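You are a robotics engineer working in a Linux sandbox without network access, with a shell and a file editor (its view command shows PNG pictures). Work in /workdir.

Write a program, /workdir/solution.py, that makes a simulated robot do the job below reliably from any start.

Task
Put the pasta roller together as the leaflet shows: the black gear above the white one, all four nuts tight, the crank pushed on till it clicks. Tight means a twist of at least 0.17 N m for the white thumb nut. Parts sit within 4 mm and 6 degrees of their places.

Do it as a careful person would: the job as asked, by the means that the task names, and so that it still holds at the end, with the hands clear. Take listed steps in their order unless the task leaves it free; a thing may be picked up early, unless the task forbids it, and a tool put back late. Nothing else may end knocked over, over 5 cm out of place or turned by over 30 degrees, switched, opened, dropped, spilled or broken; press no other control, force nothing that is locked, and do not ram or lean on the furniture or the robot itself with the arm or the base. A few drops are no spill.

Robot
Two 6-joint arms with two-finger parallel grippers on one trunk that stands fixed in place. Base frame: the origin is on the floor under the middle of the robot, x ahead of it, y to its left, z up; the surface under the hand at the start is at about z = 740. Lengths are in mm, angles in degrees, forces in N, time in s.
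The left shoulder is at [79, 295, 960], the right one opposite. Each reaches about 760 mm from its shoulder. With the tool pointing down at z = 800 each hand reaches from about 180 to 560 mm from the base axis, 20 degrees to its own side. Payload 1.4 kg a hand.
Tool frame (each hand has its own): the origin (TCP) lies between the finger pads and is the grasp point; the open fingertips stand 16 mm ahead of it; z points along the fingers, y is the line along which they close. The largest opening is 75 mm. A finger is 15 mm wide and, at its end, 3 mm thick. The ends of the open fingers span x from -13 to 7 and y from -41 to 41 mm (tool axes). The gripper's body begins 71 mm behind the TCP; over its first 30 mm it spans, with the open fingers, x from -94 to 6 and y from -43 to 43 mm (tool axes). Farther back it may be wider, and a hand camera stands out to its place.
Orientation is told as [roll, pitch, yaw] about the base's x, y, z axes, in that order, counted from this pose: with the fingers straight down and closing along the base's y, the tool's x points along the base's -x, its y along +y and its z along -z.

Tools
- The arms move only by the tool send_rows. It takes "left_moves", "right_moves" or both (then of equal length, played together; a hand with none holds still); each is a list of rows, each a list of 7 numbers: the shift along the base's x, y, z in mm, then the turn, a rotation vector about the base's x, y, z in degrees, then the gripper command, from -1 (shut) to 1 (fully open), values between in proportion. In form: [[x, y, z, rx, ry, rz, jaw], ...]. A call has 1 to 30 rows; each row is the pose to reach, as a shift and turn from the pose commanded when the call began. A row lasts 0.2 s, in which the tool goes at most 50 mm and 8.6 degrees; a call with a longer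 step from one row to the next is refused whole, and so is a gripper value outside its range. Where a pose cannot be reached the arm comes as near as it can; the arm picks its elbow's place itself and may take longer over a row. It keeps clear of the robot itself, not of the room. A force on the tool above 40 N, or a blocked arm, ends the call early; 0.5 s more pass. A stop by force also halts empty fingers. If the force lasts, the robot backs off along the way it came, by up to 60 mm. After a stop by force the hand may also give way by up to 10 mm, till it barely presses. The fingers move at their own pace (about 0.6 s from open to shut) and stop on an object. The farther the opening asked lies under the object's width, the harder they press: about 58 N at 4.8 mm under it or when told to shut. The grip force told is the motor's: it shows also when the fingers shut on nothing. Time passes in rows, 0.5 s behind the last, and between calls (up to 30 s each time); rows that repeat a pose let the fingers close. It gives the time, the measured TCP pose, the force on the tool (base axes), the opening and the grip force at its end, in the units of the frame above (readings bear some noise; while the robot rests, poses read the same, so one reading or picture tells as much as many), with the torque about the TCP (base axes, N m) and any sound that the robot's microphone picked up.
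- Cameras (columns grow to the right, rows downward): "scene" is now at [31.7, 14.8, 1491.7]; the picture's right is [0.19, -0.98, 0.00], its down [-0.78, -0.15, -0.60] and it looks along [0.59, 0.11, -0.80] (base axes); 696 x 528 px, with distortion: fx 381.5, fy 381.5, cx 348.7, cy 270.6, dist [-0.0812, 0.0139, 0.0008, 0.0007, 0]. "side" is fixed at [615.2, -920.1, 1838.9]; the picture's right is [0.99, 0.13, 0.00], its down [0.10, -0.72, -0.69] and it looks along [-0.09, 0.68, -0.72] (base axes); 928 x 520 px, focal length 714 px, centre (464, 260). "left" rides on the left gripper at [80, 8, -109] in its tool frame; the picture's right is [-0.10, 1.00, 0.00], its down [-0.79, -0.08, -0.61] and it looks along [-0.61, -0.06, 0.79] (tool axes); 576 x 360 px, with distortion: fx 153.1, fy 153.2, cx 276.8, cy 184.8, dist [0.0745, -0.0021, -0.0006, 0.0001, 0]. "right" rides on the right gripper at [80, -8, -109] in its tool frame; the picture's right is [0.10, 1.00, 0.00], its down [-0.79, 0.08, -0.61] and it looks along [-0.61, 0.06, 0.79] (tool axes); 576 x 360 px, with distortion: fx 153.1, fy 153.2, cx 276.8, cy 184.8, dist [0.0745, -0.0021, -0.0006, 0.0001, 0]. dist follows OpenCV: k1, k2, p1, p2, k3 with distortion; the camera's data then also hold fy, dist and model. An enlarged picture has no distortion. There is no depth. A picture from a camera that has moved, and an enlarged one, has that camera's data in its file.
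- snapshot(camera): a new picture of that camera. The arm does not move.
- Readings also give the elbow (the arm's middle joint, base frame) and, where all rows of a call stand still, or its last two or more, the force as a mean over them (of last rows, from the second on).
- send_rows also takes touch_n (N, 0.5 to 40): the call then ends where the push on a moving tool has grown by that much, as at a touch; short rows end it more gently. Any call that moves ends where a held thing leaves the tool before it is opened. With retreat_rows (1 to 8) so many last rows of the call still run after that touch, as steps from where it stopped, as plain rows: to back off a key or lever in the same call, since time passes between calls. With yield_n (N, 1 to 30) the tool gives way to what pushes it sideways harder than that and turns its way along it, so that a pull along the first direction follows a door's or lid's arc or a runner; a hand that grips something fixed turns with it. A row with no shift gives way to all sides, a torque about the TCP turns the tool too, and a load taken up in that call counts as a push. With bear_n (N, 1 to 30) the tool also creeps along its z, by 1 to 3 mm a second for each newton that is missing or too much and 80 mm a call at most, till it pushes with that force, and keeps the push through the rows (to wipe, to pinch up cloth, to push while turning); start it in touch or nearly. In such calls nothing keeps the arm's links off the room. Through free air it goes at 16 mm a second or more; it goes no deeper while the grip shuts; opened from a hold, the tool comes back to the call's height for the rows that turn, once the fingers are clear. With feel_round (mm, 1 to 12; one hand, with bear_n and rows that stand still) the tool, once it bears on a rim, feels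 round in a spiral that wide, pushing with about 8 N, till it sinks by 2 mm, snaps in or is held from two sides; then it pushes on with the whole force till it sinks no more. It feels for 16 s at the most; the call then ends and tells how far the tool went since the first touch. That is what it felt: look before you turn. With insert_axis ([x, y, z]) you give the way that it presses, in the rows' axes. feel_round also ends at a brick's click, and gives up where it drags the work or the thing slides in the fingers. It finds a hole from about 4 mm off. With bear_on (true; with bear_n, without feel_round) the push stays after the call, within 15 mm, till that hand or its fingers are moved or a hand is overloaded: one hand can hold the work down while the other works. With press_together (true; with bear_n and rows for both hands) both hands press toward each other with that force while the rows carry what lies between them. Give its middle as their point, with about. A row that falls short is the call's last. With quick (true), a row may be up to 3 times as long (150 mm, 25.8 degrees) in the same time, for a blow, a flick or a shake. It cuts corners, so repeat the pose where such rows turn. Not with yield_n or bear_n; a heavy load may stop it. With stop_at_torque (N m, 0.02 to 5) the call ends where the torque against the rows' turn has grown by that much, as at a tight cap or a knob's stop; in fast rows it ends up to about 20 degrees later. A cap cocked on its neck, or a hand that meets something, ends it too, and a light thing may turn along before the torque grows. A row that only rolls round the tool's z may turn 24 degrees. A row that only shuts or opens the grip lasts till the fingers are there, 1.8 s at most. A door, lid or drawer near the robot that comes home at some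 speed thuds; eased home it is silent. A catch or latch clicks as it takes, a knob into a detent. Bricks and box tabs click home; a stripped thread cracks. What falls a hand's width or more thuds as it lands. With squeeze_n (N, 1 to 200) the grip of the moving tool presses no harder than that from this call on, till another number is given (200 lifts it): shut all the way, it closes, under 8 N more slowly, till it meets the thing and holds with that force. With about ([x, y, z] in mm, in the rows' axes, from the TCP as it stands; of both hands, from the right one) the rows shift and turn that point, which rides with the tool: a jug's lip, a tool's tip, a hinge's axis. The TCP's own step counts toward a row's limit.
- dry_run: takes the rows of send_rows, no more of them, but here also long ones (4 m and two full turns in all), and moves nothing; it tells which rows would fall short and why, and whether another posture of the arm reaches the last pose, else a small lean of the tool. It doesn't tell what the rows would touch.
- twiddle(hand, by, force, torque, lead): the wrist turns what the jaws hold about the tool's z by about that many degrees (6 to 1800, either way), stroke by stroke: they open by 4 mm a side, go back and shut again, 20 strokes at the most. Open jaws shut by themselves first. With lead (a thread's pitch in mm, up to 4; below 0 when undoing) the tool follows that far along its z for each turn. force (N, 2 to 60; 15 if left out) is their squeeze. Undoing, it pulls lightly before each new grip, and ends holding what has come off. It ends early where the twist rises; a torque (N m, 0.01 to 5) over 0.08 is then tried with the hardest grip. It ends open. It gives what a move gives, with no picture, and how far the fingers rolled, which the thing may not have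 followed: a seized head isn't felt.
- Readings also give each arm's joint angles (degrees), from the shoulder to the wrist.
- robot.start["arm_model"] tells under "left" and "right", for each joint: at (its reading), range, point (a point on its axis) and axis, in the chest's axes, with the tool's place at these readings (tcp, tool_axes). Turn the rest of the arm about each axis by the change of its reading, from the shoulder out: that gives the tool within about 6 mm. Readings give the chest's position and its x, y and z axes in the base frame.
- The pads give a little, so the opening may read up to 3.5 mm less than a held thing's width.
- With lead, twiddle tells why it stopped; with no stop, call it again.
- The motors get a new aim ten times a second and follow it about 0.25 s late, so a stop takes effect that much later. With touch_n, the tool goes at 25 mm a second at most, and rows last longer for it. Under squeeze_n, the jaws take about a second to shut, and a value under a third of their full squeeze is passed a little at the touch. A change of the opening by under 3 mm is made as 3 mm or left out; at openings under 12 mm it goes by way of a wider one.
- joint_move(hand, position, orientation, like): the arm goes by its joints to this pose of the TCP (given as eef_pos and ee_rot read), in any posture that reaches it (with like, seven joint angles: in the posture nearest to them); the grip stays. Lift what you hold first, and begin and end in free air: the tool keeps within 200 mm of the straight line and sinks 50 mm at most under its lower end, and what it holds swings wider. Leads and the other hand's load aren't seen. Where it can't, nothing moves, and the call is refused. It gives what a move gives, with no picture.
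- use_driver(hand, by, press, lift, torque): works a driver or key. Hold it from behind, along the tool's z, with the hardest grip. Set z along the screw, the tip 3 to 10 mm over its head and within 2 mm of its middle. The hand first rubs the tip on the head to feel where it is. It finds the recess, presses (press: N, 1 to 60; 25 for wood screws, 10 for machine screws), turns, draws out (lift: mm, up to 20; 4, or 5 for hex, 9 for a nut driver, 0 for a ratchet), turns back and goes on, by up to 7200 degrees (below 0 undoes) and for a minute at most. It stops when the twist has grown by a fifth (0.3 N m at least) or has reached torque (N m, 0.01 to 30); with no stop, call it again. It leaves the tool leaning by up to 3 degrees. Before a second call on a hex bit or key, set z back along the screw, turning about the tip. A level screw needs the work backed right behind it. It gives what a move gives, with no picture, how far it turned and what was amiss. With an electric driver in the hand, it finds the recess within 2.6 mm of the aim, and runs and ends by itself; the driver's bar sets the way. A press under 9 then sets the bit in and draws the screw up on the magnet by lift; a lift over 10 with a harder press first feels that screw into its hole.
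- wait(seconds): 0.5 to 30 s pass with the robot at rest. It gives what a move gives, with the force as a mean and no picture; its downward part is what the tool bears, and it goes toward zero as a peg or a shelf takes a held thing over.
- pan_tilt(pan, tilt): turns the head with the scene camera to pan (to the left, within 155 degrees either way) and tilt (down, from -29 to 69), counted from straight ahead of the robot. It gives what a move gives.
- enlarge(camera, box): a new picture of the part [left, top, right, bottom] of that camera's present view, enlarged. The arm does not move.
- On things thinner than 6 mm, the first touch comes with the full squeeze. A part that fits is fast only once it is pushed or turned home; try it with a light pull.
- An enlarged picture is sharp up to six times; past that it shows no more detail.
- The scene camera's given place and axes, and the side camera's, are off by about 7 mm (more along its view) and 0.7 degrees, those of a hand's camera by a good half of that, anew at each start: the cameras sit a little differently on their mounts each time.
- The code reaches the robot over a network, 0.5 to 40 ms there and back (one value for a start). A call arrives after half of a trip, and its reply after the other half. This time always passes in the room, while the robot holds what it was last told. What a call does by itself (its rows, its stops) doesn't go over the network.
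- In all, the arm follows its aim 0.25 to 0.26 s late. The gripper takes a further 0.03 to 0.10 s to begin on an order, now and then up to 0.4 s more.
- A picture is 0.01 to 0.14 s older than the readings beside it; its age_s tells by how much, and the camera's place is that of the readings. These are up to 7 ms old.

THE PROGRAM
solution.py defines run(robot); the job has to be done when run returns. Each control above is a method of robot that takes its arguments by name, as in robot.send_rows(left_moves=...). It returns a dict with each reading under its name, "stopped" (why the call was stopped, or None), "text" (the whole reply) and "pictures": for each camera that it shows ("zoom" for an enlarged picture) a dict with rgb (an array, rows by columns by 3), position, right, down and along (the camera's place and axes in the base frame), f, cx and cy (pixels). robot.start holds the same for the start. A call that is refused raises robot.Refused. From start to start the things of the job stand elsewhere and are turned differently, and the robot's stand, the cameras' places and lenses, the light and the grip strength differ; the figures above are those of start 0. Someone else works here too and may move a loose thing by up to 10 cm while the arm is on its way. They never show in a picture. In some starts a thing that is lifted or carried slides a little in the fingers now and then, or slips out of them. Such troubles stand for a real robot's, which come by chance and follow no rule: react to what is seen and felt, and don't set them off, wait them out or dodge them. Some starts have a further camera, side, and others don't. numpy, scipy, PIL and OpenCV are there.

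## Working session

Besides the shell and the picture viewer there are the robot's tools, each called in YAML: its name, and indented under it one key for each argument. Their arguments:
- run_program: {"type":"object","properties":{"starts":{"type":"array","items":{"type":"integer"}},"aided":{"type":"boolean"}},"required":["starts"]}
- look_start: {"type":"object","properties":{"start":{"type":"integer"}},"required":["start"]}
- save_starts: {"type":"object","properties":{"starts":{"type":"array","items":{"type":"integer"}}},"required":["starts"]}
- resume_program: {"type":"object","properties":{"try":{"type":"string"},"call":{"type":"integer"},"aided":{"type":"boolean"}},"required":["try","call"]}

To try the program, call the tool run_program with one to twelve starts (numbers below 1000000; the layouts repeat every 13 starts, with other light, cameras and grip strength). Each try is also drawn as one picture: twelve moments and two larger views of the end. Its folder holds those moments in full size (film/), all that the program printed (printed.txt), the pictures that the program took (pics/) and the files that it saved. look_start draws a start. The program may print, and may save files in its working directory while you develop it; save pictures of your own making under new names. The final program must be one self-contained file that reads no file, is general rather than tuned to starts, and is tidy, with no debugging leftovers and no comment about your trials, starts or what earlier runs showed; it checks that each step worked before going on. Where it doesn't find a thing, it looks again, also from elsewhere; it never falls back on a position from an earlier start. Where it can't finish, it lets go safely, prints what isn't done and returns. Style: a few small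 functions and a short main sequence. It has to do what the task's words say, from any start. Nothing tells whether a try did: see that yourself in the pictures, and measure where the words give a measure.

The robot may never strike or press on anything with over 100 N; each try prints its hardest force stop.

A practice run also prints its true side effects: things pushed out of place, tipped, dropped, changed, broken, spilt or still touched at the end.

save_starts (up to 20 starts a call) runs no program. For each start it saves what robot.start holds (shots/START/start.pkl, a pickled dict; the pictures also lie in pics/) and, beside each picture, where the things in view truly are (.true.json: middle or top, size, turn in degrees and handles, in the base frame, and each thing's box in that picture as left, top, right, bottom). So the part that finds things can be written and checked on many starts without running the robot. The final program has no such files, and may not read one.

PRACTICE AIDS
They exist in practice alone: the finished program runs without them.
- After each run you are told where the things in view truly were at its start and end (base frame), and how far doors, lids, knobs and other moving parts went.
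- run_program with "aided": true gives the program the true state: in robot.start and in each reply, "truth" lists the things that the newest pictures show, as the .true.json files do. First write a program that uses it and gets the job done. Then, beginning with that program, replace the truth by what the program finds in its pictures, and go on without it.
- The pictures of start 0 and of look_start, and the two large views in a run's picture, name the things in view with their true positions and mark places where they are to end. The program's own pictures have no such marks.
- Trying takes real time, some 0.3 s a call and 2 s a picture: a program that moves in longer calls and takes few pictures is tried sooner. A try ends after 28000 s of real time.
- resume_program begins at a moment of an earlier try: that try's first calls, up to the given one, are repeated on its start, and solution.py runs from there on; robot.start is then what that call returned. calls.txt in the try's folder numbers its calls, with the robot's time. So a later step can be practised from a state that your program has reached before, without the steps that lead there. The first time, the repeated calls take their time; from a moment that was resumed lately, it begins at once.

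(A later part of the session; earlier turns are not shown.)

```bash
cd /workdir && cat src/e_bench.py src/f_arm.py
```

```text
# ---------------------------------------------------------------- the bench, as the head's camera sees it

CRADLED = 4.5  # by how much their cradles raise the rollers
GROUNDS = ("frame", "mat")  # the things that others lie on
PLACES = [(x, y) for x in (590, 310) for y in (400, 130, -140, -340, 600)]
Area = namedtuple("Area", "view centre reach")


def around(centre, reach):
    return centre + list(product((-reach, reach), (-reach, reach), (0, 70)))


def stance(shape, rest, spin):
    """The pose of a shape that lies in this way with its middle over the origin."""
    at = turned(spin * Z) @ turned(rest) @ pose(-shape.middle)
    return pose(-apply(at, shape.vertices)[:, 2].min() * Z) @ at


def lain(body, floor):
    """The pose of a body once it has come to lie flat on the floor."""
    tilt = np.cross(max([*body.pose[:3, :3].T, *-body.pose[:3, :3].T], key=Z.dot), Z)
    at = pose(body.middle) @ turned(unit(tilt) * np.degrees(np.arcsin(length(tilt)))) @ pose(-body.middle) @ body.pose
    return pose((floor - apply(at, body.shape.vertices)[:, 2].min()) * Z) @ at


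def overturned(body):
    return body.pose @ pose(2 * body.shape.middle * Z, turn(180 * X))


def looks_red(view, body, others=()):
    insides = apply(body.pose, np.vstack([(corners + corners.mean(0)) / 2 for corners in body.shape.corners]))
    red, green, blue = view.sample(view.project(insides)).T
    shown = ~np.any([view.hidden(insides, other, 0) for other in others], axis=0)
    return np.sum(np.sign(red - np.maximum(1.6 * green, 3.5 * green - 2.5 * blue)) * shown) > 0


def colours_match(view, body):
    """Whether only the frame is red, and a roller shows teeth of its colour at the right end."""
    if "roller" not in body.name:
        return body.name == "frame" or not looks_red(view, body)
    rings = [apply(body.pose, x * X + 17 * spokes(X, 80)) for x in (-100, 0, 100)]
    gear, drum, bare = (np.log(view.sample(view.project(ring)).sum(1) + 30) for ring in rings)
    toothed = np.percentile(np.abs(np.diff(gear)), 65) > 1.3 * np.percentile(np.abs(np.diff(bare)), 65)
    return toothed and (np.median(gear) < np.median(drum) - 0.5) == ("black" in body.name)


def telling_matches(view, body, others):
    """How well those edges show that a body has only as it stands, and those that it would have only on its head."""
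    ways = body, Body(body.shape, overturned(body))
    this, that = (Fit([view], [way], {way: lying(way, 1, 2, 2)}, others).refine((2, 1)).outlines[0] for way in ways)
    apart = length(this.pixels()[:, None] - that.pixels()) > 1.3 * view.scale(body.middle)
    return this.match(1.0)[1][apart.all(1)], that.match(1.0)[1][apart.all(0)]


class Bench:
    """The things on the table."""

    def __init__(self, robot):
        robot.pan_tilt(pan=10, tilt=55)
        picture = robot.snapshot(camera="scene")["pictures"]["scene"]
        self.robot, self.things, self.doubted, self.strays = robot, [], [], []
        self.whole = View(picture, Body(None, camera_pose(picture), name="scene"))

    def all(self, name):
        return [thing for thing in self.things if thing.name == name]

    def nearest(self, name, point):
        return min(self.all(name), key=lambda thing: length(thing.middle - point))

    def floor(self, point):
        """The height of the table, the mat or the machine below this point."""
        supports = [thing for thing in self.things if thing.name in GROUNDS or thing.carrier in self.things]
        falls = [thing.shape.cast(apply(inverse(thing.pose), point), -thing.pose[2:3, :3])[0][0] for thing in supports]
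        return max([TABLE_Z] + [point[2] - fall for fall in falls])

    def footing(self, body):
        """The points of the floor below a thing's four corners."""
        corners = apply(body.pose, body.shape.middle + 1.05 * body.shape.half * list(product(SIGNS, repeat=3)))
        return np.array([[x, y, TABLE_Z if body.name in GROUNDS else self.floor([x, y, z + 12])]
                         for x, y, z in sorted(corners, key=Z.dot)[:4]])

    def leeway(self, body, shift, spin):
        return lying(body, shift, spin, min(np.ptp(self.footing(body)[:, 2]), 10))

    def area(self, place, reach, height=4):
        """A view of what lies so high over the table around a place."""
        centre = np.array([*place[:2], TABLE_Z + height])
        return Area(self.whole.enlarged(self.robot, around(centre, reach + 30), 0), centre, reach)

    def placings(self, view, name, at):
        """How a thing that shows at this pose may truly lie: flat, or leaning over an edge."""
        body = Body(KINDS[name].shape, at, name=name)
        sight, foot = body.middle - view.camera.pose[:3, 3], body.vertices[:, 2].min()
        floor = TABLE_Z if name in GROUNDS else self.floor([*body.middle[:2], foot + 15]) + CRADLED * ("roller" in name)
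        body.local = pose(sight / sight[2] * (floor - foot)) @ at
        footing = self.footing(body)
        if not 2 < np.ptp(footing[:, 2]) < 25:
            return [body]
        normal = np.linalg.svd(footing - footing.mean(0))[2][2]
        middle = body.middle + sight / sight[2] * (footing[:, 2].mean() - floor)
        lean = pose(middle, turn(np.degrees(np.cross(Z, normal / normal[2])))) @ pose(-body.middle)
        return [body, Body(body.shape, lean @ body.pose, name=name)]

    def candidate(self, view, body, known):
        """Fits a thing to the view; gives how well it shows by edges of its own, and the thing."""
        fit = Fit([view], [body], {body: self.leeway(body, 4, 2.5)}, self.things).seek()
        if not (fit.outlines and colours_match(view, body)):
            return 0, body
        outline, = fit.outlines
        u, v = np.clip(outline.origins, 0, view.size - 1).astype(int).T
        own = np.sum(1 - known[outline.bins, v, u]) / max(len(Outline(view, body).points), 1)
        doubts = sum(thing.name == body.name and length(thing.middle - body.middle) < 6 for thing in self.doubted)
        return outline.support() * min(1, own / 0.7) * view.shows(body.vertices).mean() - 0.1 * max(doubts - 1, 0), body

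    def find(self, name, areas, least, toppled=False):
        """Adds the missing things of a kind that show at least so well in these areas."""
        kind, candidates, found = KINDS[name], [], []
        rests = kind.rests if toppled else [UPRIGHT]
        stances = [stance(kind.shape, rest, spin) for rest in rests for spin in range(0, kind.rests[rest], 6)]
        for area in areas:
            known = known_edges(area.view, self.things)
            poses = guesses(*area, known, kind.shape, stances, 6 if name in GROUNDS else 20)
            candidates += [self.candidate(area.view, body, known) for at in poses for body in self.placings(area.view, name, at)]
        for score, body in sorted(candidates, key=lambda candidate: -candidate[0]):
            rivals = [thing for thing in self.things
                      if (thing.name in GROUNDS if name in GROUNDS else thing.name not in ("mat", "cradle"))]
            apart = all(length(body.middle - rival.middle) > 1.5 * body.shape.half[:2].min() for rival in rivals)
            if name in self.missing() and score > least and apart and clearance([body], rivals) > -2:
                found.append(body)
                self.things.append(body)
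        return found

    def missing(self):
        return [name for name, kind in KINDS.items() if len(self.all(name)) < kind.count]

    def survey(self):
        """Finds the frame and the mats, sets the camera right by them, and then finds the parts."""
        self.things.clear()
        overview, areas = self.whole.enlarged(self.robot, list(product((250, 750), (-400, 650), [TABLE_Z])), 0), []
        for name in GROUNDS:
            found = self.find(name, [Area(overview, np.array([500, y, TABLE_Z]), 200) for y in (-170, 130, 430)], 0.45)
            if not found:
                raise Setback(f"no {name} to be seen")
            areas += [self.area(thing.middle, 145) for thing in found]
            loose = {self.whole.camera: leeway([5, 5, 10, 0.7, 0.7, 0.7]), **{t: lying(t, 30, 5) for t in self.things}}
            Fit([area.view for area in areas], self.things, loose).refine((8, 5, 3, 1.8, 1.0))
        self.complete(areas[1:])
        for roller in self.all("white roller") + self.all("black roller"):
            mat = self.nearest("mat", roller.middle)
            self.things.append(Body(CRADLE, inverse(mat.pose) @ roller.pose, mat, "cradle"))

    def complete(self, areas, toppled=False):
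        """Looks for the missing things in these areas, and then all over the table and on top of the machine.
        Those that show best are taken first."""
        for least in (0.68, 0.57, 0.5):
            if least < 0.55 and self.missing():
                areas = [self.area(place, 150) for place in PLACES] + [self.area(frame.middle, 110, 88) for frame in self.all("frame")]
            for name in self.missing():
                for thing in self.find(name, areas, least, toppled):
                    if toppled:
                        self.look_closer(thing)

    def look_closer(self, thing):
        """Finds a thing anew in a close view, which tells best how it lies."""
        area = self.area(thing.middle, max(length(thing.shape.half), 40), thing.vertices[:, 2].min() - TABLE_Z)
        self.things.remove(thing)
        found = self.find(thing.name, [area], 0.45, True)
        self.things += [] if found else [thing]
        self.strays += found or [thing]

    def find_again(self, thing):
        """Looks for a large thing around the place where it was last."""
        self.things.remove(thing)
        for body in self.find(thing.name, [self.area(thing.middle, 170, 0)], 0.45):
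            thing.local = min([body.pose @ turned(twin) for twin in HALF_TURNS], key=lambda twin: stride(twin, thing.pose))
            self.things.remove(body)
        self.things.append(thing)

    def review(self, doubtful):
        """Forgets the loose things that no longer lie where they did; gives the areas that it looked at."""
        areas = []
        for thing in [thing for thing in self.things if not thing.carrier]:
            if all(length((thing.middle - area.centre)[:2]) > 130 for area in areas):
                areas.append(self.area(thing.middle, 145))
            nearest = min(areas, key=lambda area: length(thing.middle - area.centre))
            gone = Fit([nearest.view], [thing], {thing: self.leeway(thing, 3, 2)}, self.things).seek().score() < 0.5
            if thing.name not in GROUNDS and (gone or thing is doubtful):
                self.things.remove(thing)
                self.doubted += [thing] * (thing is doubtful)
            elif gone:
                self.find_again(thing)
        return areas


# ---------------------------------------------------------------- an arm

STIFFNESS = np.radians([80e3, 80e3, 80e3, 10e3, 10e3, 10e3])  # of the joints, in N mm for a degree
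TRAIL = np.array([0.22, 0.12, 0.15, 0.3, 0.35, 0.4])  # how far friction holds each joint back
LOADED = np.array([0, 2.5, 2.5, 0.3, 0.3, 0])  # and how much more under the arm's weight, as N at the tool
PLAY = np.array([0.13, 0.03, 0.03, 0, 0, 0])
SAG = 12  # how far a hand may dip under its way
TIGHT = 0.4  # N m as the wrist reads them: the twist that the nuts need, and the joints' own friction on top
# How far off the readings may be: at the joints, at the shoulder, at the tool, and at the tool in one posture alone
MISREADINGS = np.repeat([4, 15, 1.3, 3, 0.4, 1.2, 0.25], [6, 3, 3, 3, 3, 3, 3])


class Arm:
    """Keeps track of where a hand truly is, and takes it to true poses in spite of its soft joints."""

    def __init__(self, robot, name, side):
        self.robot, self.name, self.side, self.shoulder = robot, name, side, pose(SHOULDERS[side])
        self.rest = self.mirrored((45, -2, 100, 82, 0, 0))
        self.errors, self.doubt = np.zeros(24), np.diag(MISREADINGS ** 2)
        self.friction, self.sides, self.jaw = np.ones(6), np.zeros(6), 75
        self.tool, self.held, self.heard = Body(None, pose()), None, ""
        self.aim = self.read = self.reading(robot.start)
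        self.note(robot.start)
        picture = robot.start["pictures"][name]
        self.mount = inverse(self.shoulder @ chain(self.read)[0]) @ camera_pose(picture)
        self.whole = View(picture, Body(None, self.mount, self.tool, name))

    def mirrored(self, q):
        """This arm's counterpart of the left arm's joint angles."""
        return np.multiply(q, [self.side, 1.0, 1, 1, self.side, self.side])

    def reading(self, reply):
        axes = Rotation.from_euler("xyz", reply[self.name + "_ee_rot"], degrees=True).as_matrix() @ DOWN
        return joints_for(inverse(self.shoulder) @ pose(reply[self.name + "_eef_pos"], axes))

    def note(self, reply):
        self.reply, self.width = reply, reply[self.name + "_grip_width"]
        self.note_joints(self.reading(reply))

    def note_joints(self, read):
        kept = np.repeat([1, np.exp(-np.abs(read - self.read).sum() / 100 - 0.005)], [18, 6])
        self.errors, self.doubt = self.errors * kept, self.doubt * np.outer(kept, kept) + np.diag(MISREADINGS ** 2 * (1 - kept ** 2))
        self.read, self.q = read, read - PLAY * self.sides
        self.tool.local = self.tool_at(self.q)

    def see(self, points):
        """An enlarged view from the hand, once the arm has stopped swaying."""
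        self.note(self.robot.wait(seconds=0.5))
        return self.whole.enlarged(self.robot, points, 35)

    def tool_at(self, q, change=0):
        joints, shoulder, tool, here = (self.errors + change).reshape(4, 6)
        return nudged(nudged(nudged(self.shoulder, shoulder) @ chain(q + joints)[0], tool), here)

    def joints_at(self, tools):
        joints, shoulder, tool, here = self.errors.reshape(4, 6)
        return joints_for(inverse(nudged(self.shoulder, shoulder)) @ tools @ inverse(nudged(nudged(pose(), tool), here))) - joints

    def locate(self, view, seen, loose):
        """Corrects the hand's pose by a view of things, if the first of them shows well."""
        expected = self.tool.pose
        slopes = np.array([difference(expected, self.tool_at(self.q, 0.1 * change)) / 0.1 for change in np.eye(24)]).T
        spread = slopes @ self.doubt @ slopes.T
        fit = Fit([view], seen, {self.tool: spread, **loose}, [b for b in self.bodies() if b.shape is not CAMERA_MOUNT]).seek()
        if fit.score(seen[0]) < 0.4:
            fit.restore(fit.priors)
            raise Setback(f"the {seen[0].name} does not show where it was")
        gain = self.doubt @ slopes.T @ np.linalg.inv(spread)
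        self.errors = self.errors + gain @ difference(expected, self.tool.pose)
        self.doubt = self.doubt - gain @ (spread - np.linalg.inv(fit.hessian)[:6, :6]) @ gain.T
        self.errors[18:] += difference(self.tool_at(self.q), self.tool.pose)

    def measure_hold(self, view, others):
        """Finds how the held part sits between the fingers, also if it has slid."""
        part, begin, results = self.held, self.held.local, []
        for spreads, handicap in (([1, 0.5, 2, 1.2, 3, 1], 0), ([5, 0.5, 6, 1.2, 10, 1], 0.08)):
            part.local = begin
            fit = Fit([view], [part], {part: leeway(spreads, part, self.tool.pose)}, others + self.bodies()[:3]).seek()
            results.append((fit.score() - handicap, part.local))
        score, part.local = max(results, key=lambda result: result[0])
        if score < 0.35:
            part.local = begin
            raise Setback(f"the {part.name} does not show in the hand")

    def bodies(self, tool=None):
        """The hand and what it holds, as they are or would be at this pose."""
        carrier = self.tool if tool is None else Body(None, tool)
        return hand_bodies(carrier, self.width) + ([Body(self.held.shape, self.held.local, carrier)] if self.held else [])

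    def send(self, aims, **options):
        """Commands these joint angles, one for a row."""
        for first in range(0, len(aims), 30):
            begin, *stops = [chain(aim)[0] for aim in [self.aim, *aims[first:first + 30]]]
            rows = [np.r_[at[:3, 3] - begin[:3, 3], turn_of(at @ inverse(begin)), self.jaw / 37.5 - 1].tolist() for at in stops]
            self.note(self.robot.send_rows(**{self.name + "_moves": rows}, **options))
            self.heard += self.reply["text"].partition("heard:")[2].partition("\n")[0]
            self.aim, stopped = aims[first + len(rows) - 1], self.reply["stopped"]
            if stopped:
                self.aim = self.read
                raise Setback(stopped)
            if "out of reach" in self.reply["text"]:
                self.take_up()
                raise Setback("a pose was out of reach")

    def take_up(self):
        """Makes the pose that is read the commanded one."""
        self.aim = self.read
        with suppress(self.robot.Refused):
            self.note(self.robot.joint_move(hand=self.name, position=self.reply[self.name + "_eef_pos"],
                                            orientation=self.reply[self.name + "_ee_rot"]))

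    def strain(self, q, force):
        """By how much the joints give way under a force at the tool."""
        tool, points, axes = chain(q + self.errors[:6])
        return np.cross(axes, tool[:3, 3] - points) @ force / STIFFNESS

    def play(self, stops, push=0 * Z, **options):
        """Goes through these joint angles, one for a row, and pushes on what it meets with this force."""
        aims, limit = [self.aim], 145 if options.get("quick") else 48
        pushes = np.broadcast_to(push + (KINDS[self.held.name].weight if self.held else 0) * Z, (len(stops), 3))
        for before, q, force in zip([self.q, *stops], stops, pushes):
            self.sides = np.clip(self.sides + (q - before) / 0.1, -1, 1)
            trail = self.friction * (TRAIL + LOADED * np.abs(self.strain(q, Z)))
            aim = np.clip(q + (trail + PLAY) * self.sides + self.strain(q, force), *JOINT_RANGE)
            aims += list(np.linspace(aims[-1], aim, int(stride(chain(aims[-1])[0], chain(aim)[0]) / limit) + 2)[1:])
        self.send(aims[1:], **options)
        if not (self.held or push.any() or options) and len(stops) > 3:
            steady, behind = (stops[-1] - stops[-4]) * self.sides > 1, (stops[-1] - self.q) * self.sides / trail
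            self.friction = np.clip(self.friction + 0.25 * steady * np.clip(behind, -0.6, 0.6), 0.5, 2)

    def follow(self, *legs, pace=42, ease=2.5, **options):
        """Goes along lists of joint angles, at a pace in mm for a row, easing in and out of each over so many rows."""
        stops = [self.q]
        for leg in legs:
            way = np.clip([stops[-1], *leg], *JOINT_RANGE)
            tools, swings = [chain(q)[0] for q in way], np.abs(np.diff(way, axis=0)).max(1)
            gone = np.cumsum([0] + [max(stride(a, b), 5 * swing, 1e-6) for a, b, swing in zip(tools, tools[1:], swings)])
            count = int(gone[-1] / pace + min(ease, gone[-1] / 2, np.sqrt(gone[-1])) + 1)
            speeds = np.minimum(np.minimum(np.arange(count) + 1, np.arange(count)[::-1] + 0.6), ease)
            stops += list(np.transpose([np.interp(np.cumsum(speeds) / speeds.sum() * gone[-1], gone, angles) for angles in way.T]))
        self.play(stops[1:], **options)

    def glide(self, *tools, **options):
        """Goes straight from pose to pose."""
        self.follow(*[self.joints_at(np.array(between(a, b, 10))) for a, b in zip([self.tool.pose, *tools], tools)], **options)

    def descend(self, over, tool):
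        """Comes down on a pose, and again with a better aim if the hand stops beside it."""
        aim = tool
        for _ in range(3):
            self.glide(over, aim, pace=20)
            miss = (tool - self.tool.pose)[:3, 3]
            if length(miss @ tool[:3, :3] / [3, 3, 1.8]) < 1:
                return
            aim = pose(0.8 * np.clip(miss, -4, 4)) @ aim
            over = pose(12 * unit((over - tool)[:3, 3])) @ aim

    def travel(self, goal, things):
        """Goes to these joint angles, over whatever is in the way."""
        obstacles = FURNITURE + without(things, self.held)
        for level in range(TABLE_Z + 30, TABLE_Z + 300, 20):
            up, over = (raised(q, level - self.tool_at(q)[2, 3]) for q in (self.q, goal))
            way = np.linspace(up, over, int(np.abs(over - up).sum() / 6) + 2)
            if all(clearance(self.bodies(pose(-SAG * Z) @ self.tool_at(q)), obstacles) > 14 for q in way):
                break
        rise, fall = ([raised(q, height) for height in np.linspace(0, level - self.tool_at(q)[2, 3], 5)] for q in (self.q, goal))
        self.follow(rise, way, fall[::-1], pace=60 if self.held else 80, ease=4.5, quick=True)

    def grip(self, width, **options):
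        self.jaw = min(width, 75)
        self.send([self.aim], **options)

    def screw(self, stroke):
        """Turns a nut along these poses, again and again, till it is tight. The fingers grip only at the right
        height: lower down they would catch on the bridge."""
        rise = 3
        for _ in range(22):
            way = self.joints_at(pose(rise * Z) @ stroke)
            self.follow(way[np.abs(way[:, 5] - self.q[5]).argmin()::-1], pace=135, quick=True)
            sag = (stroke[0] - self.tool.pose)[2, 3]
            if abs(sag) < 4.2 and self.twist(way):
                return
            rise = np.clip(rise + 0.7 * sag, -4, 8)
        raise Setback("the nut does not get tight")

    def twist(self, way):
        """Grips a nut, turns it along these joint angles and lets go; tells whether it is tight."""
        tight = False
        self.grip(0, squeeze_n=45)
        if not 19 < self.width < 27:
            raise Setback("the fingers missed the nut")
        with suppress(Setback):
            self.follow(way[1:], pace=135, quick=True, push=-2 * Z, stop_at_torque=TIGHT)
        if self.reply["stopped"] or self.reply[self.name + "_moment"][2] > TIGHT / 2:
            self.grip(0)
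            tight = self.resists()
            self.relax()
        self.grip(35)
        return tight

    def resists(self):
        """Whether what the fingers hold stands a tight twist, put on in small steps."""
        begin = self.tool.pose
        for angle in range(6, 25, 6):
            if self.reply[self.name + "_moment"][2] < TIGHT:
                with suppress(Setback):
                    self.play([self.joints_at(begin @ turned(angle * Z))])
        return self.reply[self.name + "_moment"][2] >= TIGHT

    def relax(self):
        """Stops pushing."""
        count = int(stride(chain(self.aim)[0], chain(self.read)[0]) / 22) + 1
        self.send([self.read + (self.aim - self.read) * (k / count) ** 2 for k in reversed(range(count))])

    def prepare(self):
        """Goes out of the head's view, and learns from the fingers' outlines where the hand's camera sits."""
        self.take_up()
        self.travel(self.rest, [])
        view = self.see(apply(self.tool.pose, [(-10, -55, -35), (-10, 55, -35), (0, 0, 10)]))
        Fit([view], self.bodies()[:2], {view.camera: leeway([3.5, 3.5, 4.5, 0.35, 0.35, 0.35])}).seek()
```

```bash
cd /workdir && cat src/g_plan.py
```

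```text
# ---------------------------------------------------------------- choosing how to take a part

TIP = 16  # how far the fingertips stand ahead of the grasp point
SPOTS = [np.array([x, y, TABLE_Z]) for x, y in [(310, -320), (310, -210), (302, -92), (320, 300), (320, 400), (310, 500)]]
Grip = namedtuple("Grip", "tool depth width cost")  # the tool's pose in the part's axes, and how far below the top it is
Move = namedtuple("Move", "part arm grip goal cost")


def tilt_of(tools):
    return np.degrees(np.arccos(np.clip(-tools[..., 2, 2], -1, 1)))


def opening(width, taking):
    return min(width + (14 + 0.2 * width if taking else 6), 75)


def grips(part, pinches, leans=(0,), most_tilt=52):
    """The ways to take a part from above, with the fingertips clear of what it lies on."""
    floor, top, found = part.vertices[:, 2].min() + 1.5, part.vertices[:, 2].max() - 4, []
    for (rank, (middle, axis, width)), way, roll in product(enumerate(pinches), SIGNS, range(-174, 181, 6)):
        ahead = turn(roll * axis) @ unit(np.cross(axis, np.cross(axis, Z + 1e-6 * X)))
        square = pose(middle, np.c_[np.cross(way * axis, ahead), way * axis, ahead])
        for lean in leans if tilt_of(part.pose @ square) < most_tilt else ():
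            tool = square @ turned(lean * X)
            at = part.pose @ tool
            spread, shut = (apply(at, list(product((-3, 7), (-half, half), [TIP])))[:, 2] for half in (width / 2 + 8, width / 2))
            least, most = max((spread.min() - floor) / at[2, 2], 0), (shut.max() - top) / at[2, 2]
            cost = 0.5 * tilt_of(at) + rank + 2 * abs(lean)
            found += [Grip(tool @ pose(-back * Z), max(top - at[2, 3] - back, 0), width, cost + 0.4 * back)
                      for back in np.arange(least, min(max(least, 12) + 0.1, most), 4) if tilt_of(at) < most_tilt]
    return found


def reach_cost(arm, tools):
    """How awkward these poses are for an arm; infinite where it can't reach them."""
    q = arm.joints_at(tools)
    spare = np.minimum(q - JOINT_RANGE[0], JOINT_RANGE[1] - q) - [0, 0, 7, 1, 1, 1]
    cost = np.maximum(1 - spare / [10, 10, 25, 5, 10, 8], 0) @ [10, 10, 16, 8, 10, 8]
    return np.where(spare.min(-1) < 0, np.inf, cost)


def move_costs(arms, at, ways, goals, entry):
    """For each arm, goal and grip, how awkward it is to bring a part from this pose down into the goal."""
    tools = np.array([grip.tool for grip in ways])
    takes, puts = at @ tools, np.array(goals)[:, None] @ tools
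    plain = [grip.cost for grip in ways] + 0.7 * tilt_of(puts)
    ends = (np.array([takes, takes @ [pose(-(30 + grip.depth) * Z) for grip in ways]]),
            np.array([puts, pose(entry + 15 * unit(entry)) @ puts]))
    return np.array([plain + sum(reach_cost(arm, end).max(0) for end in ends) for arm in arms])


def best_move(arms, part, ways, goals, things, entry=Z):
    """The least awkward way to bring a part to one of the goals, with room for the hand; None if there is none."""
    if not (ways and goals):
        return None
    costs, best, least = move_costs(arms, part.pose, ways, goals, entry), None, np.inf
    others = FURNITURE + without(things, part)

    @lru_cache(None)
    def room(k, goal=None):
        at = part.pose if goal is None else goals[goal]
        hand = hand_bodies(Body(None, at @ ways[k].tool), opening(ways[k].width, goal is None))
        return min(clearance(hand, others), clearance(hand if goal is None else hand[2:], [Body(part.shape, at)]))

    for index in np.argsort(costs, axis=None)[:3000]:
        arm, goal, k = np.unravel_index(index, costs.shape)
        if costs.flat[index] >= least:
            break
        if room(k) > 0.8 and room(k, goal) > 0.8:
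            cost = costs.flat[index] + 1.5 * max(5 - room(k), 5 - room(k, goal), 0)
            if cost < least:
                best, least = Move(part, arms[arm], ways[k], goals[goal], cost), cost
    return best


def is_toppled(part):
    return KINDS[part.name].tipping > 0 and part.pose[2, 2] < 0.5


def fitting_grips(part):
    return grips(part, KINDS[part.name].pinches, most_tilt=3 if part.name == "nut" else 52)


def direct_move(arms, part, goals, things, entry):
    """The way to take a part straight to its place, if there is one."""
    return None if is_toppled(part) else best_move(arms, part, fitting_grips(part), goals, things, entry)


def free_stands(part, rest, things):
    """The part as it would lie in this way on the free spots."""
    stands = [Body(part.shape, pose(spot) @ stance(part.shape, rest, spin), name=part.name)
              for spot, spin in product(SPOTS, range(0, 360, 30))]
    return [stand for stand in stands if clearance([stand], without(things, part)) > 15]


def near_stands(part, things):
    """The part as it would lie after sliding a little way over its mat, clear of the other things."""
    mat = min((thing for thing in things if thing.name == "mat"), key=lambda mat: length(mat.middle - part.middle))
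    flat, others = pose(-part.middle) @ lain(part, mat.vertices[:, 2].max()), without(things, part, mat)
    stands = [Body(part.shape, pose(part.middle + (x, y, 0), turn(spin * Z)) @ flat, name=part.name)
              for x, y, spin in product((-30, -55, -80, -120), (-30, 0, 30), range(-90, 91, 15))]
    return [stand for stand in stands if (np.abs(apply(inverse(mat.pose), stand.vertices)) < mat.shape.half - 5)[:, :2].all()
            and all(clearance([Body(part.shape, at)], others) > 14 for at in between(part.pose, stand.pose, 40))]


def staging_move(arms, part, stands, onward_grips, goals, things, entry=Z, most_lean=30):
    """A good way to lay a part as one of the stands, from where it can be taken straight to one of the goals."""
    ways, moves = grips(part, KINDS[part.name].pinches, range(-most_lean, most_lean + 1, 6)), {}
    if not (ways and stands and goals and (onward_ways := onward_grips(stands[0]))):
        return None
    hopes = move_costs(arms, part.pose, ways, [stand.pose for stand in stands], Z).min((0, 2))
    hopes += [move_costs(arms, stand.pose, onward_ways, goals, entry).min() + length(stand.middle - part.middle) / 25 for stand in stands]
    for k in np.argsort(hopes):
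        if hopes[k] < np.inf and len(moves) < 3 and (move := best_move(arms, part, ways, [stands[k].pose], things)) \
                and (onward := best_move(arms, stands[k], onward_ways, goals, without(things, part), entry)):
            moves[move.cost + onward.cost] = move
    return moves[min(moves)] if moves else None


def handier_move(arms, part, goals, things, entry):
    """A way to stand a part where it can be taken to its place. Fingers that have to lean hold a part only by its
    edges, so it is rather slid nearer than carried like that."""
    kind = KINDS[part.name]
    rest = max((twin for twin in kind.twins if tuple(twin) in kind.rests), key=lambda twin: turn(twin)[2] @ part.pose[2, :3])
    free, near = free_stands(part, rest, things), [] if is_toppled(part) else near_stands(part, things)
    moves = (staging_move(arms, part, stands, fitting_grips, goals, things, entry, most_lean)
             for stands, most_lean in ((free, 12), (near, 30), (free, 30)))
    return next(filter(None, moves), None)


def righting_move(arms, part, things):
    """A way to tip a toppled part so far that it falls over toward upright, or to lay it where that can be done."""
    if not is_toppled(part):
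        return None
    kind, axis = KINDS[part.name], unit(np.cross(part.pose[:3, 1 if part.pose[2, 2] < -0.5 else 2], Z))
    stands = free_stands(part, turn_of(turned(kind.tipping * axis) @ lain(part, 0)), things)
    goals, square_grips = [pose(4 * Z) @ stand.pose for stand in stands], partial(grips, pinches=kind.pinches)
    return (best_move(arms, part, square_grips(part), goals, things)
            or staging_move(arms, part, free_stands(part, turn_of(lain(part, 0)), things), square_grips, goals, things))


def rake_pose(arm, part):
    """The tool's pose with the fingertips behind a part, and the direction in which they stand from it."""
    sides = np.r_[part.pose[:3, :3].T, -part.pose[:3, :3].T] * (X + Y)
    outward = unit(max(sides, key=(part.middle - arm.shoulder[:3, 3]).dot))
    sideways, depth, height = np.cross(Z, outward), np.ptp(part.vertices @ outward), np.ptp(part.vertices[:, 2])
    for tilt in range(10, 51, 4):
        axes = turn(-tilt * sideways) @ np.c_[-outward, sideways, -Z]
        tips = part.middle + (depth / 2 + height * np.tan(np.radians(tilt)) + 5) * outward + (1.5 - height / 2) * Z
        tool = pose(tips, axes) @ pose((-7, 0, -TIP))
        if reach_cost(arm, tool) < 8:
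            return tool, outward
    raise Setback(f"the {part.name} is out of reach")


def rake_pull(arm, part, outward, things):
    """The shift that brings a part within easy reach, as far as the way is free."""
    others, pull = [thing for thing in things if thing is not part and thing.name != "mat"], 0 * Z
    while length((part.middle + pull - arm.shoulder[:3, 3])[:2]) > 505 and length(pull) < 130 \
            and clearance([Body(part.shape, pose(pull - 5 * outward) @ part.pose)], others) > min(15, clearance([part], others) - 2):
        pull = pull - 5 * outward
    return pull
```

```bash
cd /workdir && sed -n 1,420p src/h_job.py
```

```text
# ---------------------------------------------------------------- handling parts

WORK_PLACE = pose((335, 85, TABLE_Z), turn(-90 * Z))  # where both hands reach all over the frame
TRIES = 8
LOOKOUTS = [(0, -5, 120, 45, 0, 0), (0, 45, 48, 75, 0, 85), (-28, 25, 85, 62, 0, 0)]  # joint angles of the left arm
THREAD = 6  # how far a nut goes down from where its thread takes
FEET = 110  # how far the frame's feet are from its middle
# In the frame's axes: a part's place, for how many mm before it the fit is close, after how many of them the part has
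# surely entered, and the axes whose z leads out of it
Seat = namedtuple("Seat", "name place depth sunk axes", defaults=[2.5, np.eye(3)])
SEATS = [Seat("tray", (0, 0, 13.6), 4.3),
         *[Seat("feed table", (0, y, 13.6), 8.5) for y in (60, -60)],
         *[Seat("block", (x, 0, 46.1), 69) for x in (-80, 80)], Seat("white roller", (0, 0, 73.1), 22),
         *[Seat("block", (x, 0, 80.1), 35) for x in (-80, 80)], Seat("black roller", (0, 0, 107.1), 22),
         *[Seat("bridge", (x, 0, 115), 22) for x in (-80, 80)],
         *[Seat("nut", (x, y, 131), 6) for x in (-80, 80) for y in (25, -25)],
         Seat("crank", (94.5, 0, 105.9), 15, 6, turn(90 * Y))]


class Berth:
    """A part on its way into a seat. Offsets are in the seat's axes, counted from its mouth."""

    def __init__(self, frame, seat, move):
        self.frame, self.seat, (self.part, self.arm, self.grip) = frame, seat, move[:3]
        self.trim, self.lean, self.drag = 0 * Z, 0 * Z, 1.0
        self.goal = Body(None, inverse(frame.pose) @ move.goal, frame)

    def outward(self, offset):
        return self.frame.pose[:3, :3] @ self.seat.axes @ offset

    def gap(self):
        return (self.part.pose - self.goal.pose)[:3, 3] @ self.outward(np.eye(3)) - self.seat.depth * Z

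    def part_at(self, offset):
        at = self.goal.pose
        return pose(at[:3, 3] + self.outward(offset + self.seat.depth * Z), turn(self.outward(self.lean)) @ at[:3, :3])

    def tool_at(self, offset):
        return self.part_at(offset + self.trim) @ inverse(self.part.local)

    def go(self, *offsets, pace, push=0 * Z):
        self.arm.glide(*map(self.tool_at, offsets), pace=pace, push=self.outward(push))

    def hover(self, offset):
        """Brings the part before the seat, and learns by how much the arm has to aim beside it."""
        self.drag = 1.0
        for _ in range(3):
            self.go(offset + 5 * Z, offset, pace=6)
            miss = (offset - self.gap()) * (X + Y)
            self.trim = np.clip(self.trim + 0.6 * miss, -4, 4)
            if length(miss) < 1.8:
                return

    def slide_in(self, attempt):
        """Sets the part on the rim of its seat and slides it across; tells whether it has dropped in."""
        if self.gap()[2] > 3 or length(self.gap()[:2]) > 3.5 or attempt in (2, 4):
            self.hover(5 * Z)
            self.go(-3 * Z, pace=4)
        for sweep in range(5):
            aside, height = self.gap() * (X + Y), self.gap()[2]
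            if height < -self.seat.sunk or sweep == 4 or length(aside) > 6:
                return height < -self.seat.sunk and length(aside) < 5
            across = unit(0.35 * attempt * spokes(Z, 4)[sweep] - aside)
            self.go(aside + (length(aside) + 1.5) * across + (min(height, 0) - 2) * Z, pace=1.5, push=self.drag * across - 4 * Z)
            self.drag = np.clip(self.drag + 0.15 * (1.5 - self.gap() @ across), 0, 5)

    def toe_in(self, attempt):
        """Sets a flat part on the rim of its seat, dips a corner in, slides that into the seat's corner and levels
        the part; tells whether it has dropped in."""
        corner = (X + Y) * SIGNS[attempt % 2]
        self.go(7 * Z - 5 * corner, pace=6)
        self.go(-3 * Z - 5 * corner, pace=4, push=-2 * Z)
        rim, self.lean = self.gap()[2], np.cross(Z, corner) * [4, 2.5, 0]
        self.go(-3 * Z - 5 * corner, pace=8, push=-2 * Z)
        self.go(-3 * Z + 3 * corner, pace=2.5, push=2.5 * corner - 2 * Z)
        self.lean = 0 * Z
        self.go(-7 * Z + 2 * corner, pace=8, push=1.5 * corner - 2 * Z)
        dropped = rim - self.gap()[2] > self.seat.depth - 1.1
        if dropped:
            self.part.local = inverse(self.arm.tool.pose) @ self.goal.pose
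        return dropped

    def press(self, rocking):
        """Pushes the part down its seat, rocking it with so many N."""
        home = -self.seat.depth * Z
        if rocking:
            pushes = [self.outward(rocking * (0.6 * spoke - Z)) for spoke in spokes(Z, 12)]
            self.arm.play(self.arm.joints_at(np.array([self.tool_at(home + 2 * spoke) for spoke in spokes(Z, 12)])), np.array(pushes))
        self.go(home, pace=12, push=-4 * Z)

    def is_home(self):
        """Whether the part is so far in that it will settle in its place."""
        return self.gap()[2] + self.seat.depth < 1.5 + self.seat.depth / 9 and length(self.gap()[:2]) < 3.5

    def snap_on(self):
        """Pushes the part on, harder and harder, till it is heard to click."""
        arm = self.arm
        for force in (10, 14, 17, 20, 23):
            if "snap" in arm.heard:
                break
            with suppress(Setback):
                arm.play([arm.joints_at(self.tool_at(self.gap() * Z - 2 * Z))] * 2, self.outward(-force * Z))
        if "snap" not in arm.heard:
            raise Setback(f"the {self.part.name} does not click")


def post_gaps(at):
    """The ways that the frame's two near posts still have to go."""
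    posts = [middle for middle, _, _ in KINDS["frame"].pinches]
    return (apply(WORK_PLACE, posts) - apply(at, posts)) * (X + Y)


def towed(frame, post, mats):
    """The poses that the frame takes by itself while one post is drawn, till it is there or something is in the way."""
    way = [frame.pose]
    while len(way) < 80:
        at, gaps = way[-1], post_gaps(way[-1])
        pull, lever = gaps[post] - 0.3 * gaps[1 - post], at[:3, :3] @ KINDS["frame"].pinches[post][0]
        spin = np.degrees(np.cross(lever, 3 * unit(pull))[2] / FEET ** 2)
        after = Body(frame.shape, pose(at[:3, 3] + 3 * unit(pull), turn(spin * Z) @ at[:3, :3]))
        if length(pull) < 3 or turn_of(at @ inverse(WORK_PLACE))[2] * np.sign(spin) > 30 \
                or clearance([after], mats) < min(clearance([frame], mats) - 1, 3):
            break
        way.append(after.pose)
    return way[1:]


def next_tow(arms, frame, things):
    """The move by one post that brings the frame nearest to the work place, and the frame's way."""
    mats = [thing for thing in things if thing.name == "mat"]
    ways = [towed(frame, post, mats) for post in (0, 1)]
    tows = [(post, way[:count]) for post, way in enumerate(ways) for count in range(len(way), 2, -8)]
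    for post, way in sorted(tows, key=lambda tow: np.square(post_gaps(tow[1][-1])).sum()):
        if move := best_move(arms, frame, grips(frame, [KINDS["frame"].pinches[post]]), way[-1:], things):
            return move, way
    raise Setback("no way to draw the frame nearer")


class Job:
    def __init__(self, robot):
        self.arms = [Arm(robot, "left", 1), Arm(robot, "right", -1)]
        for arm in self.arms:
            arm.prepare()
        self.bench = Bench(robot)
        self.robot, self.things = robot, self.bench.things
        self.frame = self.handled = self.origin = self.berth = None

    def get_bearings(self):
        """Finds the things, and lets each hand see its side of the bench."""
        self.bench.survey()
        self.frame, = self.bench.all("frame")
        if self.frame.pose[1, 0] > 0:
            self.frame.local = self.frame.local @ turned(180 * Z)
        for arm in self.arms[::-1]:
            self.use(arm)
            mat = self.bench.nearest("mat", arm.shoulder[:3, 3])
            x, y, _ = mat.middle - arm.shoulder[:3, 3]
            for posture in LOOKOUTS:
                arm.travel(arm.mirrored(posture) + np.eye(6)[0] * np.degrees(np.arctan2(y, x)), self.things)
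                self.look(arm, mat)

    def look(self, arm, thing, points=None, slack=2):
        """Measures where the hand is beside a thing, and how a part sits in the hand."""
        view = arm.see(thing.vertices if points is None else points)
        near = [other for other in self.things if other not in (thing, arm.held) and length(other.middle - thing.middle) < 200]
        loose = {thing: self.bench.leeway(thing, slack, 50 * slack / length(thing.shape.half))}
        if slack > 2:
            Fit([view], [thing], loose, near + arm.bodies()[:3]).seek()
        arm.locate(view, [thing, *near], loose)
        return view

    def use(self, arm):
        """Takes the other hand out of the way."""
        for other in self.arms:
            if other is not arm and np.abs(other.q - other.rest).max() > 5:
                other.travel(other.rest, self.things)

    def take(self, move):
        """Shuts a hand on a part."""
        part, arm, grip = move[:3]
        self.handled = part
        self.use(arm)
        hovers = (grip.tool @ pose(-back * Z) for back in range(25, 200, 5))
        hover = next(at for at in hovers if clearance(hand_bodies(Body(None, part.pose @ at), grip.width - 4), [part]) > 15)
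        arm.jaw = opening(grip.width, True)
        arm.travel(arm.joints_at(part.pose @ hover), self.things)
        self.look(arm, part)
        arm.descend(part.pose @ hover @ pose(8 * Z), part.pose @ grip.tool)
        arm.grip(0)
        if arm.width < 1 or abs(arm.width - grip.width) > 3.5:
            raise Setback(f"the fingers missed the {part.name}")
        arm.held, arm.heard, self.origin = part, "", part.pose
        part.put_on(arm.tool)
        part.local[1, 3] += (inverse(grip.tool) - part.local)[1] @ grip.tool[:, 3]

    def let_go(self, arm):
        arm.relax()
        part, width, arm.held = arm.held, arm.width, None
        part.put_on(None)
        arm.jaw = opening(width + 1, False)
        arm.send([arm.read])
        aways = (arm.tool.pose @ pose(-back * Z) for back in range(15, 200, 5))
        arm.glide(next(at for at in aways if clearance(hand_bodies(Body(None, at), width - 4), [part]) > 8), pace=25)

    def fetch_frame(self, near_enough=18):
        """Draws the frame to the work place, by one post after the other."""
        frame, pull = self.frame, 17
        for _ in range(10):
            if length(post_gaps(frame.pose)).max() < near_enough:
                return
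            move, way = next_tow(self.arms, frame, self.things)
            self.take(move)
            arm, post = move.arm, inverse(frame.local)
            ahead = unit((way[-1] @ post - arm.tool.pose)[:3, 3])
            with suppress(Setback):
                arm.follow(arm.joints_at(np.array(way) @ post), pace=15, push=pull * ahead + 4 * Z)
            self.let_go(arm)
            frame.local = lain(frame, TABLE_Z)
            arm.take_up()
            self.look(arm, frame, slack=10)
            pull = np.clip(pull + ((way[-1] - frame.pose) @ post)[:3, 3] @ ahead / 12, 8, 19)
        raise Setback("the frame does not come nearer")

    def put(self, arm, goal):
        """Sets the held part down. Where the way is short and free, the part stays just over the floor."""
        part = arm.held
        tool, obstacles = goal @ inverse(part.local), FURNITURE + without(self.things, part)
        low_way = pose(8 * Z) @ arm.tool.pose, pose(8 * Z) @ tool
        if length((goal - part.pose)[:3, 3]) < 130 and all(clearance(arm.bodies(at), obstacles) > 4 and reach_cost(arm, at) < np.inf
                                                           for at in between(*low_way, 20)):
            arm.glide(*low_way, pace=18)
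        else:
            arm.travel(arm.joints_at(pose(14 * Z) @ tool), self.things)
        arm.glide(pose(-1.5 * Z) @ tool, pace=5, push=-2 * Z)
        self.let_go(arm)
        foot = apply(goal, part.shape.vertices)[:, 2].min()
        part.local = lain(part, TABLE_Z if foot < TABLE_Z + 5 else foot)
        self.look(arm, part, slack=4)

    def rake(self, part):
        """Draws a part nearer with the fingertips."""
        arm = min(self.arms, key=lambda arm: length(part.middle - arm.shoulder[:3, 3]))
        self.handled = part
        self.use(arm)
        tool, outward = rake_pose(arm, part)
        arm.jaw = min(0.55 * np.ptp(part.vertices @ tool[:3, 1]), 75)
        arm.travel(arm.joints_at(pose(25 * Z - 10 * outward) @ tool), self.things)
        self.look(arm, part)
        tool, outward = rake_pose(arm, part)
        pull = rake_pull(arm, part, outward, self.things)
        arm.descend(pose(18 * Z) @ tool, tool)
        arm.glide(pose(pull - 12 * outward - 2 * Z) @ tool, pose(pull + 18 * Z) @ tool, pace=15)
        part.local = pose(pull) @ part.local
        self.look(arm, part, slack=10)

    def search_seat(self, berth):
        """Looks whether a lost part lies in or on its seat."""
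        view = self.view_seat(berth, 1.5)
        poses = [berth.part_at(offset) for offset in (-berth.seat.depth * Z, 0 * Z, *8 * spokes(Z, 4))]
        sightings = [self.inspect(berth, view, at) for at in poses]
        for score, seen in sorted(sightings, key=lambda sighting: -sighting[0]):
            if score > 0.55 and not looks_red(view, seen, [self.frame]):
                berth.part.local = seen.pose
                self.things.append(berth.part)
                break
        self.clear_hand(berth.arm)

    def search(self, seat):
        """Looks around the frame for a missing part, with the hands' cameras."""
        for arm in self.arms:
            if seat.name in self.bench.missing():
                self.use(arm)
                arm.travel(arm.mirrored(LOOKOUTS[1]), self.things)
                self.look(arm, self.frame)
                places = apply(self.frame.pose, [(0, 130, 4), (-130 * arm.side, 100, 4), (-130 * arm.side, -20, 4)])
                areas = [Area(arm.see(around(place, 70)), place, 80) for place in places]
                self.bench.strays += self.bench.find(seat.name, areas, 0.55, True)

    def check_way_up(self, move):
        """Whether a part that has strayed stands as it seems to, seen from two sides, and not on its head."""
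        part, arm, grip = move[:3]
        over, *rolled = (pose(70 * Z) @ part.pose @ grip.tool @ turned(roll * Z) for roll in (0, -80, 80))
        upright, inverted, others = [0.5], [0.5], without(self.things, part)
        self.handled = part
        self.use(arm)
        for tool in (min(rolled, key=partial(reach_cost, arm)), over):
            if reach_cost(arm, tool) < np.inf and clearance(arm.bodies(tool), FURNITURE + others) > 10:
                arm.travel(arm.joints_at(tool), self.things)
                for matches, new in zip((upright, inverted), telling_matches(self.look(arm, part), part, others + arm.bodies()[:3])):
                    matches.extend(new)
        if np.mean(inverted) < np.mean(upright) + 0.1:
            return True
        part.local = overturned(part)
        return False

    def choose(self, seat):
        """The way to bring a loose part to its seat. A part that lies awkwardly is first put handy."""
        if seat.name in self.bench.missing():
            self.search(seat)
        parts = sorted((part for part in self.bench.all(seat.name) if not part.carrier), key=lambda part: part.middle[0])
        if not parts:
            raise Setback(f"no {seat.name} to be seen")
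        goals = [self.frame.pose @ pose(seat.place) @ turned(twin) for twin in KINDS[seat.name].twins]
        entry = self.frame.pose[:3, :3] @ seat.axes @ (seat.depth * Z)
        unsure = parts[0] in self.bench.strays and seat.name in ("block", "nut")
        for _ in range(9):
            if move := direct_move(self.arms, parts[0], goals, self.things, entry):
                if not unsure or self.check_way_up(move):
                    return move
            else:
                self.put_handy(parts, goals, entry)
        raise Setback(f"no way to take the {seat.name}")

    def put_handy(self, parts, goals, entry):
        """Moves the first of these parts, or one that is in its way, to where it is easier to take."""
        moves = (handier_move(self.arms, part, goals, self.things, entry) or righting_move(self.arms, part, self.things)
                 for part in parts if clearance([part], parts[:1]) < 20)
        if move := next(filter(None, moves), None):
            self.take(move)
            self.put(move.arm, move.goal)
        else:
            self.rake(parts[0])

    def watch(self, berth):
        """Measures where the hand is before a seat, and where the part is as long as it shows well."""
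        mouth = apply(berth.part_at(0 * Z), berth.part.shape.middle)
        corners = apply(berth.part.pose if berth.arm.held else berth.goal.pose, berth.part.shape.vertices)
        view = self.look(berth.arm, self.frame, np.vstack([corners, mouth + 45 * spokes(Z, 8)]), 1)
        if berth.arm.held and berth.gap()[2] > -8 and berth.part.name != "tray":
            berth.arm.measure_hold(view, self.things)
        return view

    def insert(self, berth):
        enter = berth.toe_in if berth.part.name == "tray" else berth.slide_in
        for attempt in range(6):
            self.watch(berth)
            if enter(attempt):
                for rocking in (0, 6):
                    berth.press(rocking)
                    if not berth.is_home():
                        self.watch(berth)
                    if berth.is_home():
                        return
            if berth.gap()[2] < -berth.seat.sunk:
                berth.go(berth.gap() * (X + Y) + 10 * Z, pace=12)
        raise Setback(f"the {berth.part.name} does not go in")

    def mount(self, seat):
        self.fetch_frame(40)
        move = self.choose(seat)
        berth = self.berth = Berth(self.frame, seat, move)
        self.take(move)
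        if seat.name == "tray":  # the frame will hide it
            move.arm.glide(pose(20 * Z) @ move.arm.tool.pose, pace=12)
            move.arm.measure_hold(move.arm.see(move.part.vertices), self.things)
        berth.arm.travel(berth.arm.joints_at(berth.tool_at(14 * Z)), self.things)
        self.insert(berth)
        if seat.name == "crank":
            berth.snap_on()
        self.let_go(berth.arm)
        if seat.name != "crank" and not self.confirm(berth):
            berth.part.put_on(None)
            raise Setback(f"the {seat.name} does not sit in its place")

    def view_seat(self, berth, far):
        """Looks at a seat with the empty hand, from so far aside that the posts do not hide it."""
        aside = far * self.frame.pose[:3, :3] @ (-0.7 * berth.seat.depth * np.sign(berth.seat.place[0]), 0, 32)
        self.use(berth.arm)
        berth.arm.travel(berth.arm.joints_at(pose(aside) @ berth.part_at(0 * Z) @ berth.grip.tool), self.things)
        return self.watch(berth)

    def inspect(self, berth, view, at):
        """Fits the free part to a view, beginning at this pose; gives how well it shows, and where."""
        part = Body(berth.part.shape, at, name=berth.part.name)
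        others = without(self.things, berth.part) + berth.arm.bodies()[:3]
        return Fit([view], [part], {part: leeway([2, 2, 3, 3, 3, 3])}, others).seek().score(), part

    def confirm(self, berth, lower=0):
        """Looks whether a part that was let go sits in its seat; if in doubt, also from farther away."""
        part = berth.part
        part.carrier, part.local = self.frame, pose(-lower * Z) @ berth.goal.local
        for far in (1, 2):
            view = self.view_seat(berth, far)
            score, seen = self.inspect(berth, view, part.pose)
            offset = seen.middle - part.middle
            aside = length(np.cross(unit(seen.middle - view.camera.pose[:3, 3]), offset))
            if score > 0.4 and aside < 3.5 and not (lower and offset[2] > 3):
                return True
        return False

    def tighten(self, berth):
        """Screws a nut down, stroke by stroke, till it takes the twist."""
        arm = berth.arm
        circle = np.array([pose(berth.seat.place + 17.5 * Z, turn(-spin * Z) @ DOWN) for spin in range(0, 360, 10)])
        first = np.abs(arm.joints_at(self.frame.pose @ circle)[:, 5] - 109).argmin()
        stroke = np.roll(circle, -first, axis=0)[:22]
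        self.use(arm)
        arm.jaw = 35
        arm.travel(arm.joints_at(self.frame.pose @ pose(29 * Z) @ stroke[0]), self.things)
        self.watch(berth)
        arm.descend(*[self.frame.pose @ pose(height * Z) @ stroke[0] for height in (21, 3)])
        arm.screw(self.frame.pose @ stroke)
        arm.glide(pose(25 * Z) @ arm.tool.pose, pace=25, squeeze_n=200)
        if not self.confirm(berth, THREAD):
            raise Setback("the nut is not down")

    def assemble(self, seat):
        self.persist(self.mount, seat)
        if seat.name == "nut":
            self.persist(self.tighten, self.berth)

    def clear_hand(self, arm):
        """Puts back what a hand holds, and takes it out of the way."""
        part = arm.held
        arm.note(self.robot.wait(seconds=0.5))
        arm.take_up()
        if part is self.frame:
            self.let_go(arm)
```

```bash
cd /workdir && sed -n 421,900p src/h_job.py
```

```text
        elif part and arm.width > 1.5:
            if self.berth and self.berth.part is part and length(self.berth.gap()) < 30:
                self.berth.go(10 * Z, pace=12)
            self.put(arm, self.origin)
        elif part:
            arm.held = None
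            part.put_on(None)
        elif arm.jaw == 0:
            arm.grip(arm.width + 10)
        arm.travel(arm.rest, self.things)

    def take_stock(self):
        """Clears the hands, and looks where everything has got to."""
        for arm in self.arms:
            self.clear_hand(arm)
        areas, berth = self.bench.review(self.handled), self.berth
        if berth and berth.part not in self.things and berth.part.name in self.bench.missing() and length(berth.gap()[:2]) < 30:
            self.search_seat(berth)
        self.bench.complete(areas, toppled=True)

    def persist(self, step, *arguments):
        """Does a step, and tries again after a setback."""
        for attempt in range(TRIES):
            try:
                if attempt:
                    self.take_stock()
                return step(*arguments)
            except (Setback, self.robot.Refused):
                if attempt == TRIES - 1:
                    raise

    def withdraw(self):
        for arm in self.arms:
            for _ in range(TRIES):
                with suppress(Setback, self.robot.Refused):
                    self.clear_hand(arm)
                    break


def run(robot):
    job, to_fit = Job(robot), list(SEATS)
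    try:
        job.persist(job.get_bearings)
        job.persist(job.fetch_frame)
        while to_fit:
            job.assemble(to_fit[0])
            del to_fit[0]
    except (Setback, robot.Refused) as setback:
        print(f"Not finished: {setback}. Still to fit: {', '.join(seat.name for seat in to_fit)}.")
    job.withdraw()
```

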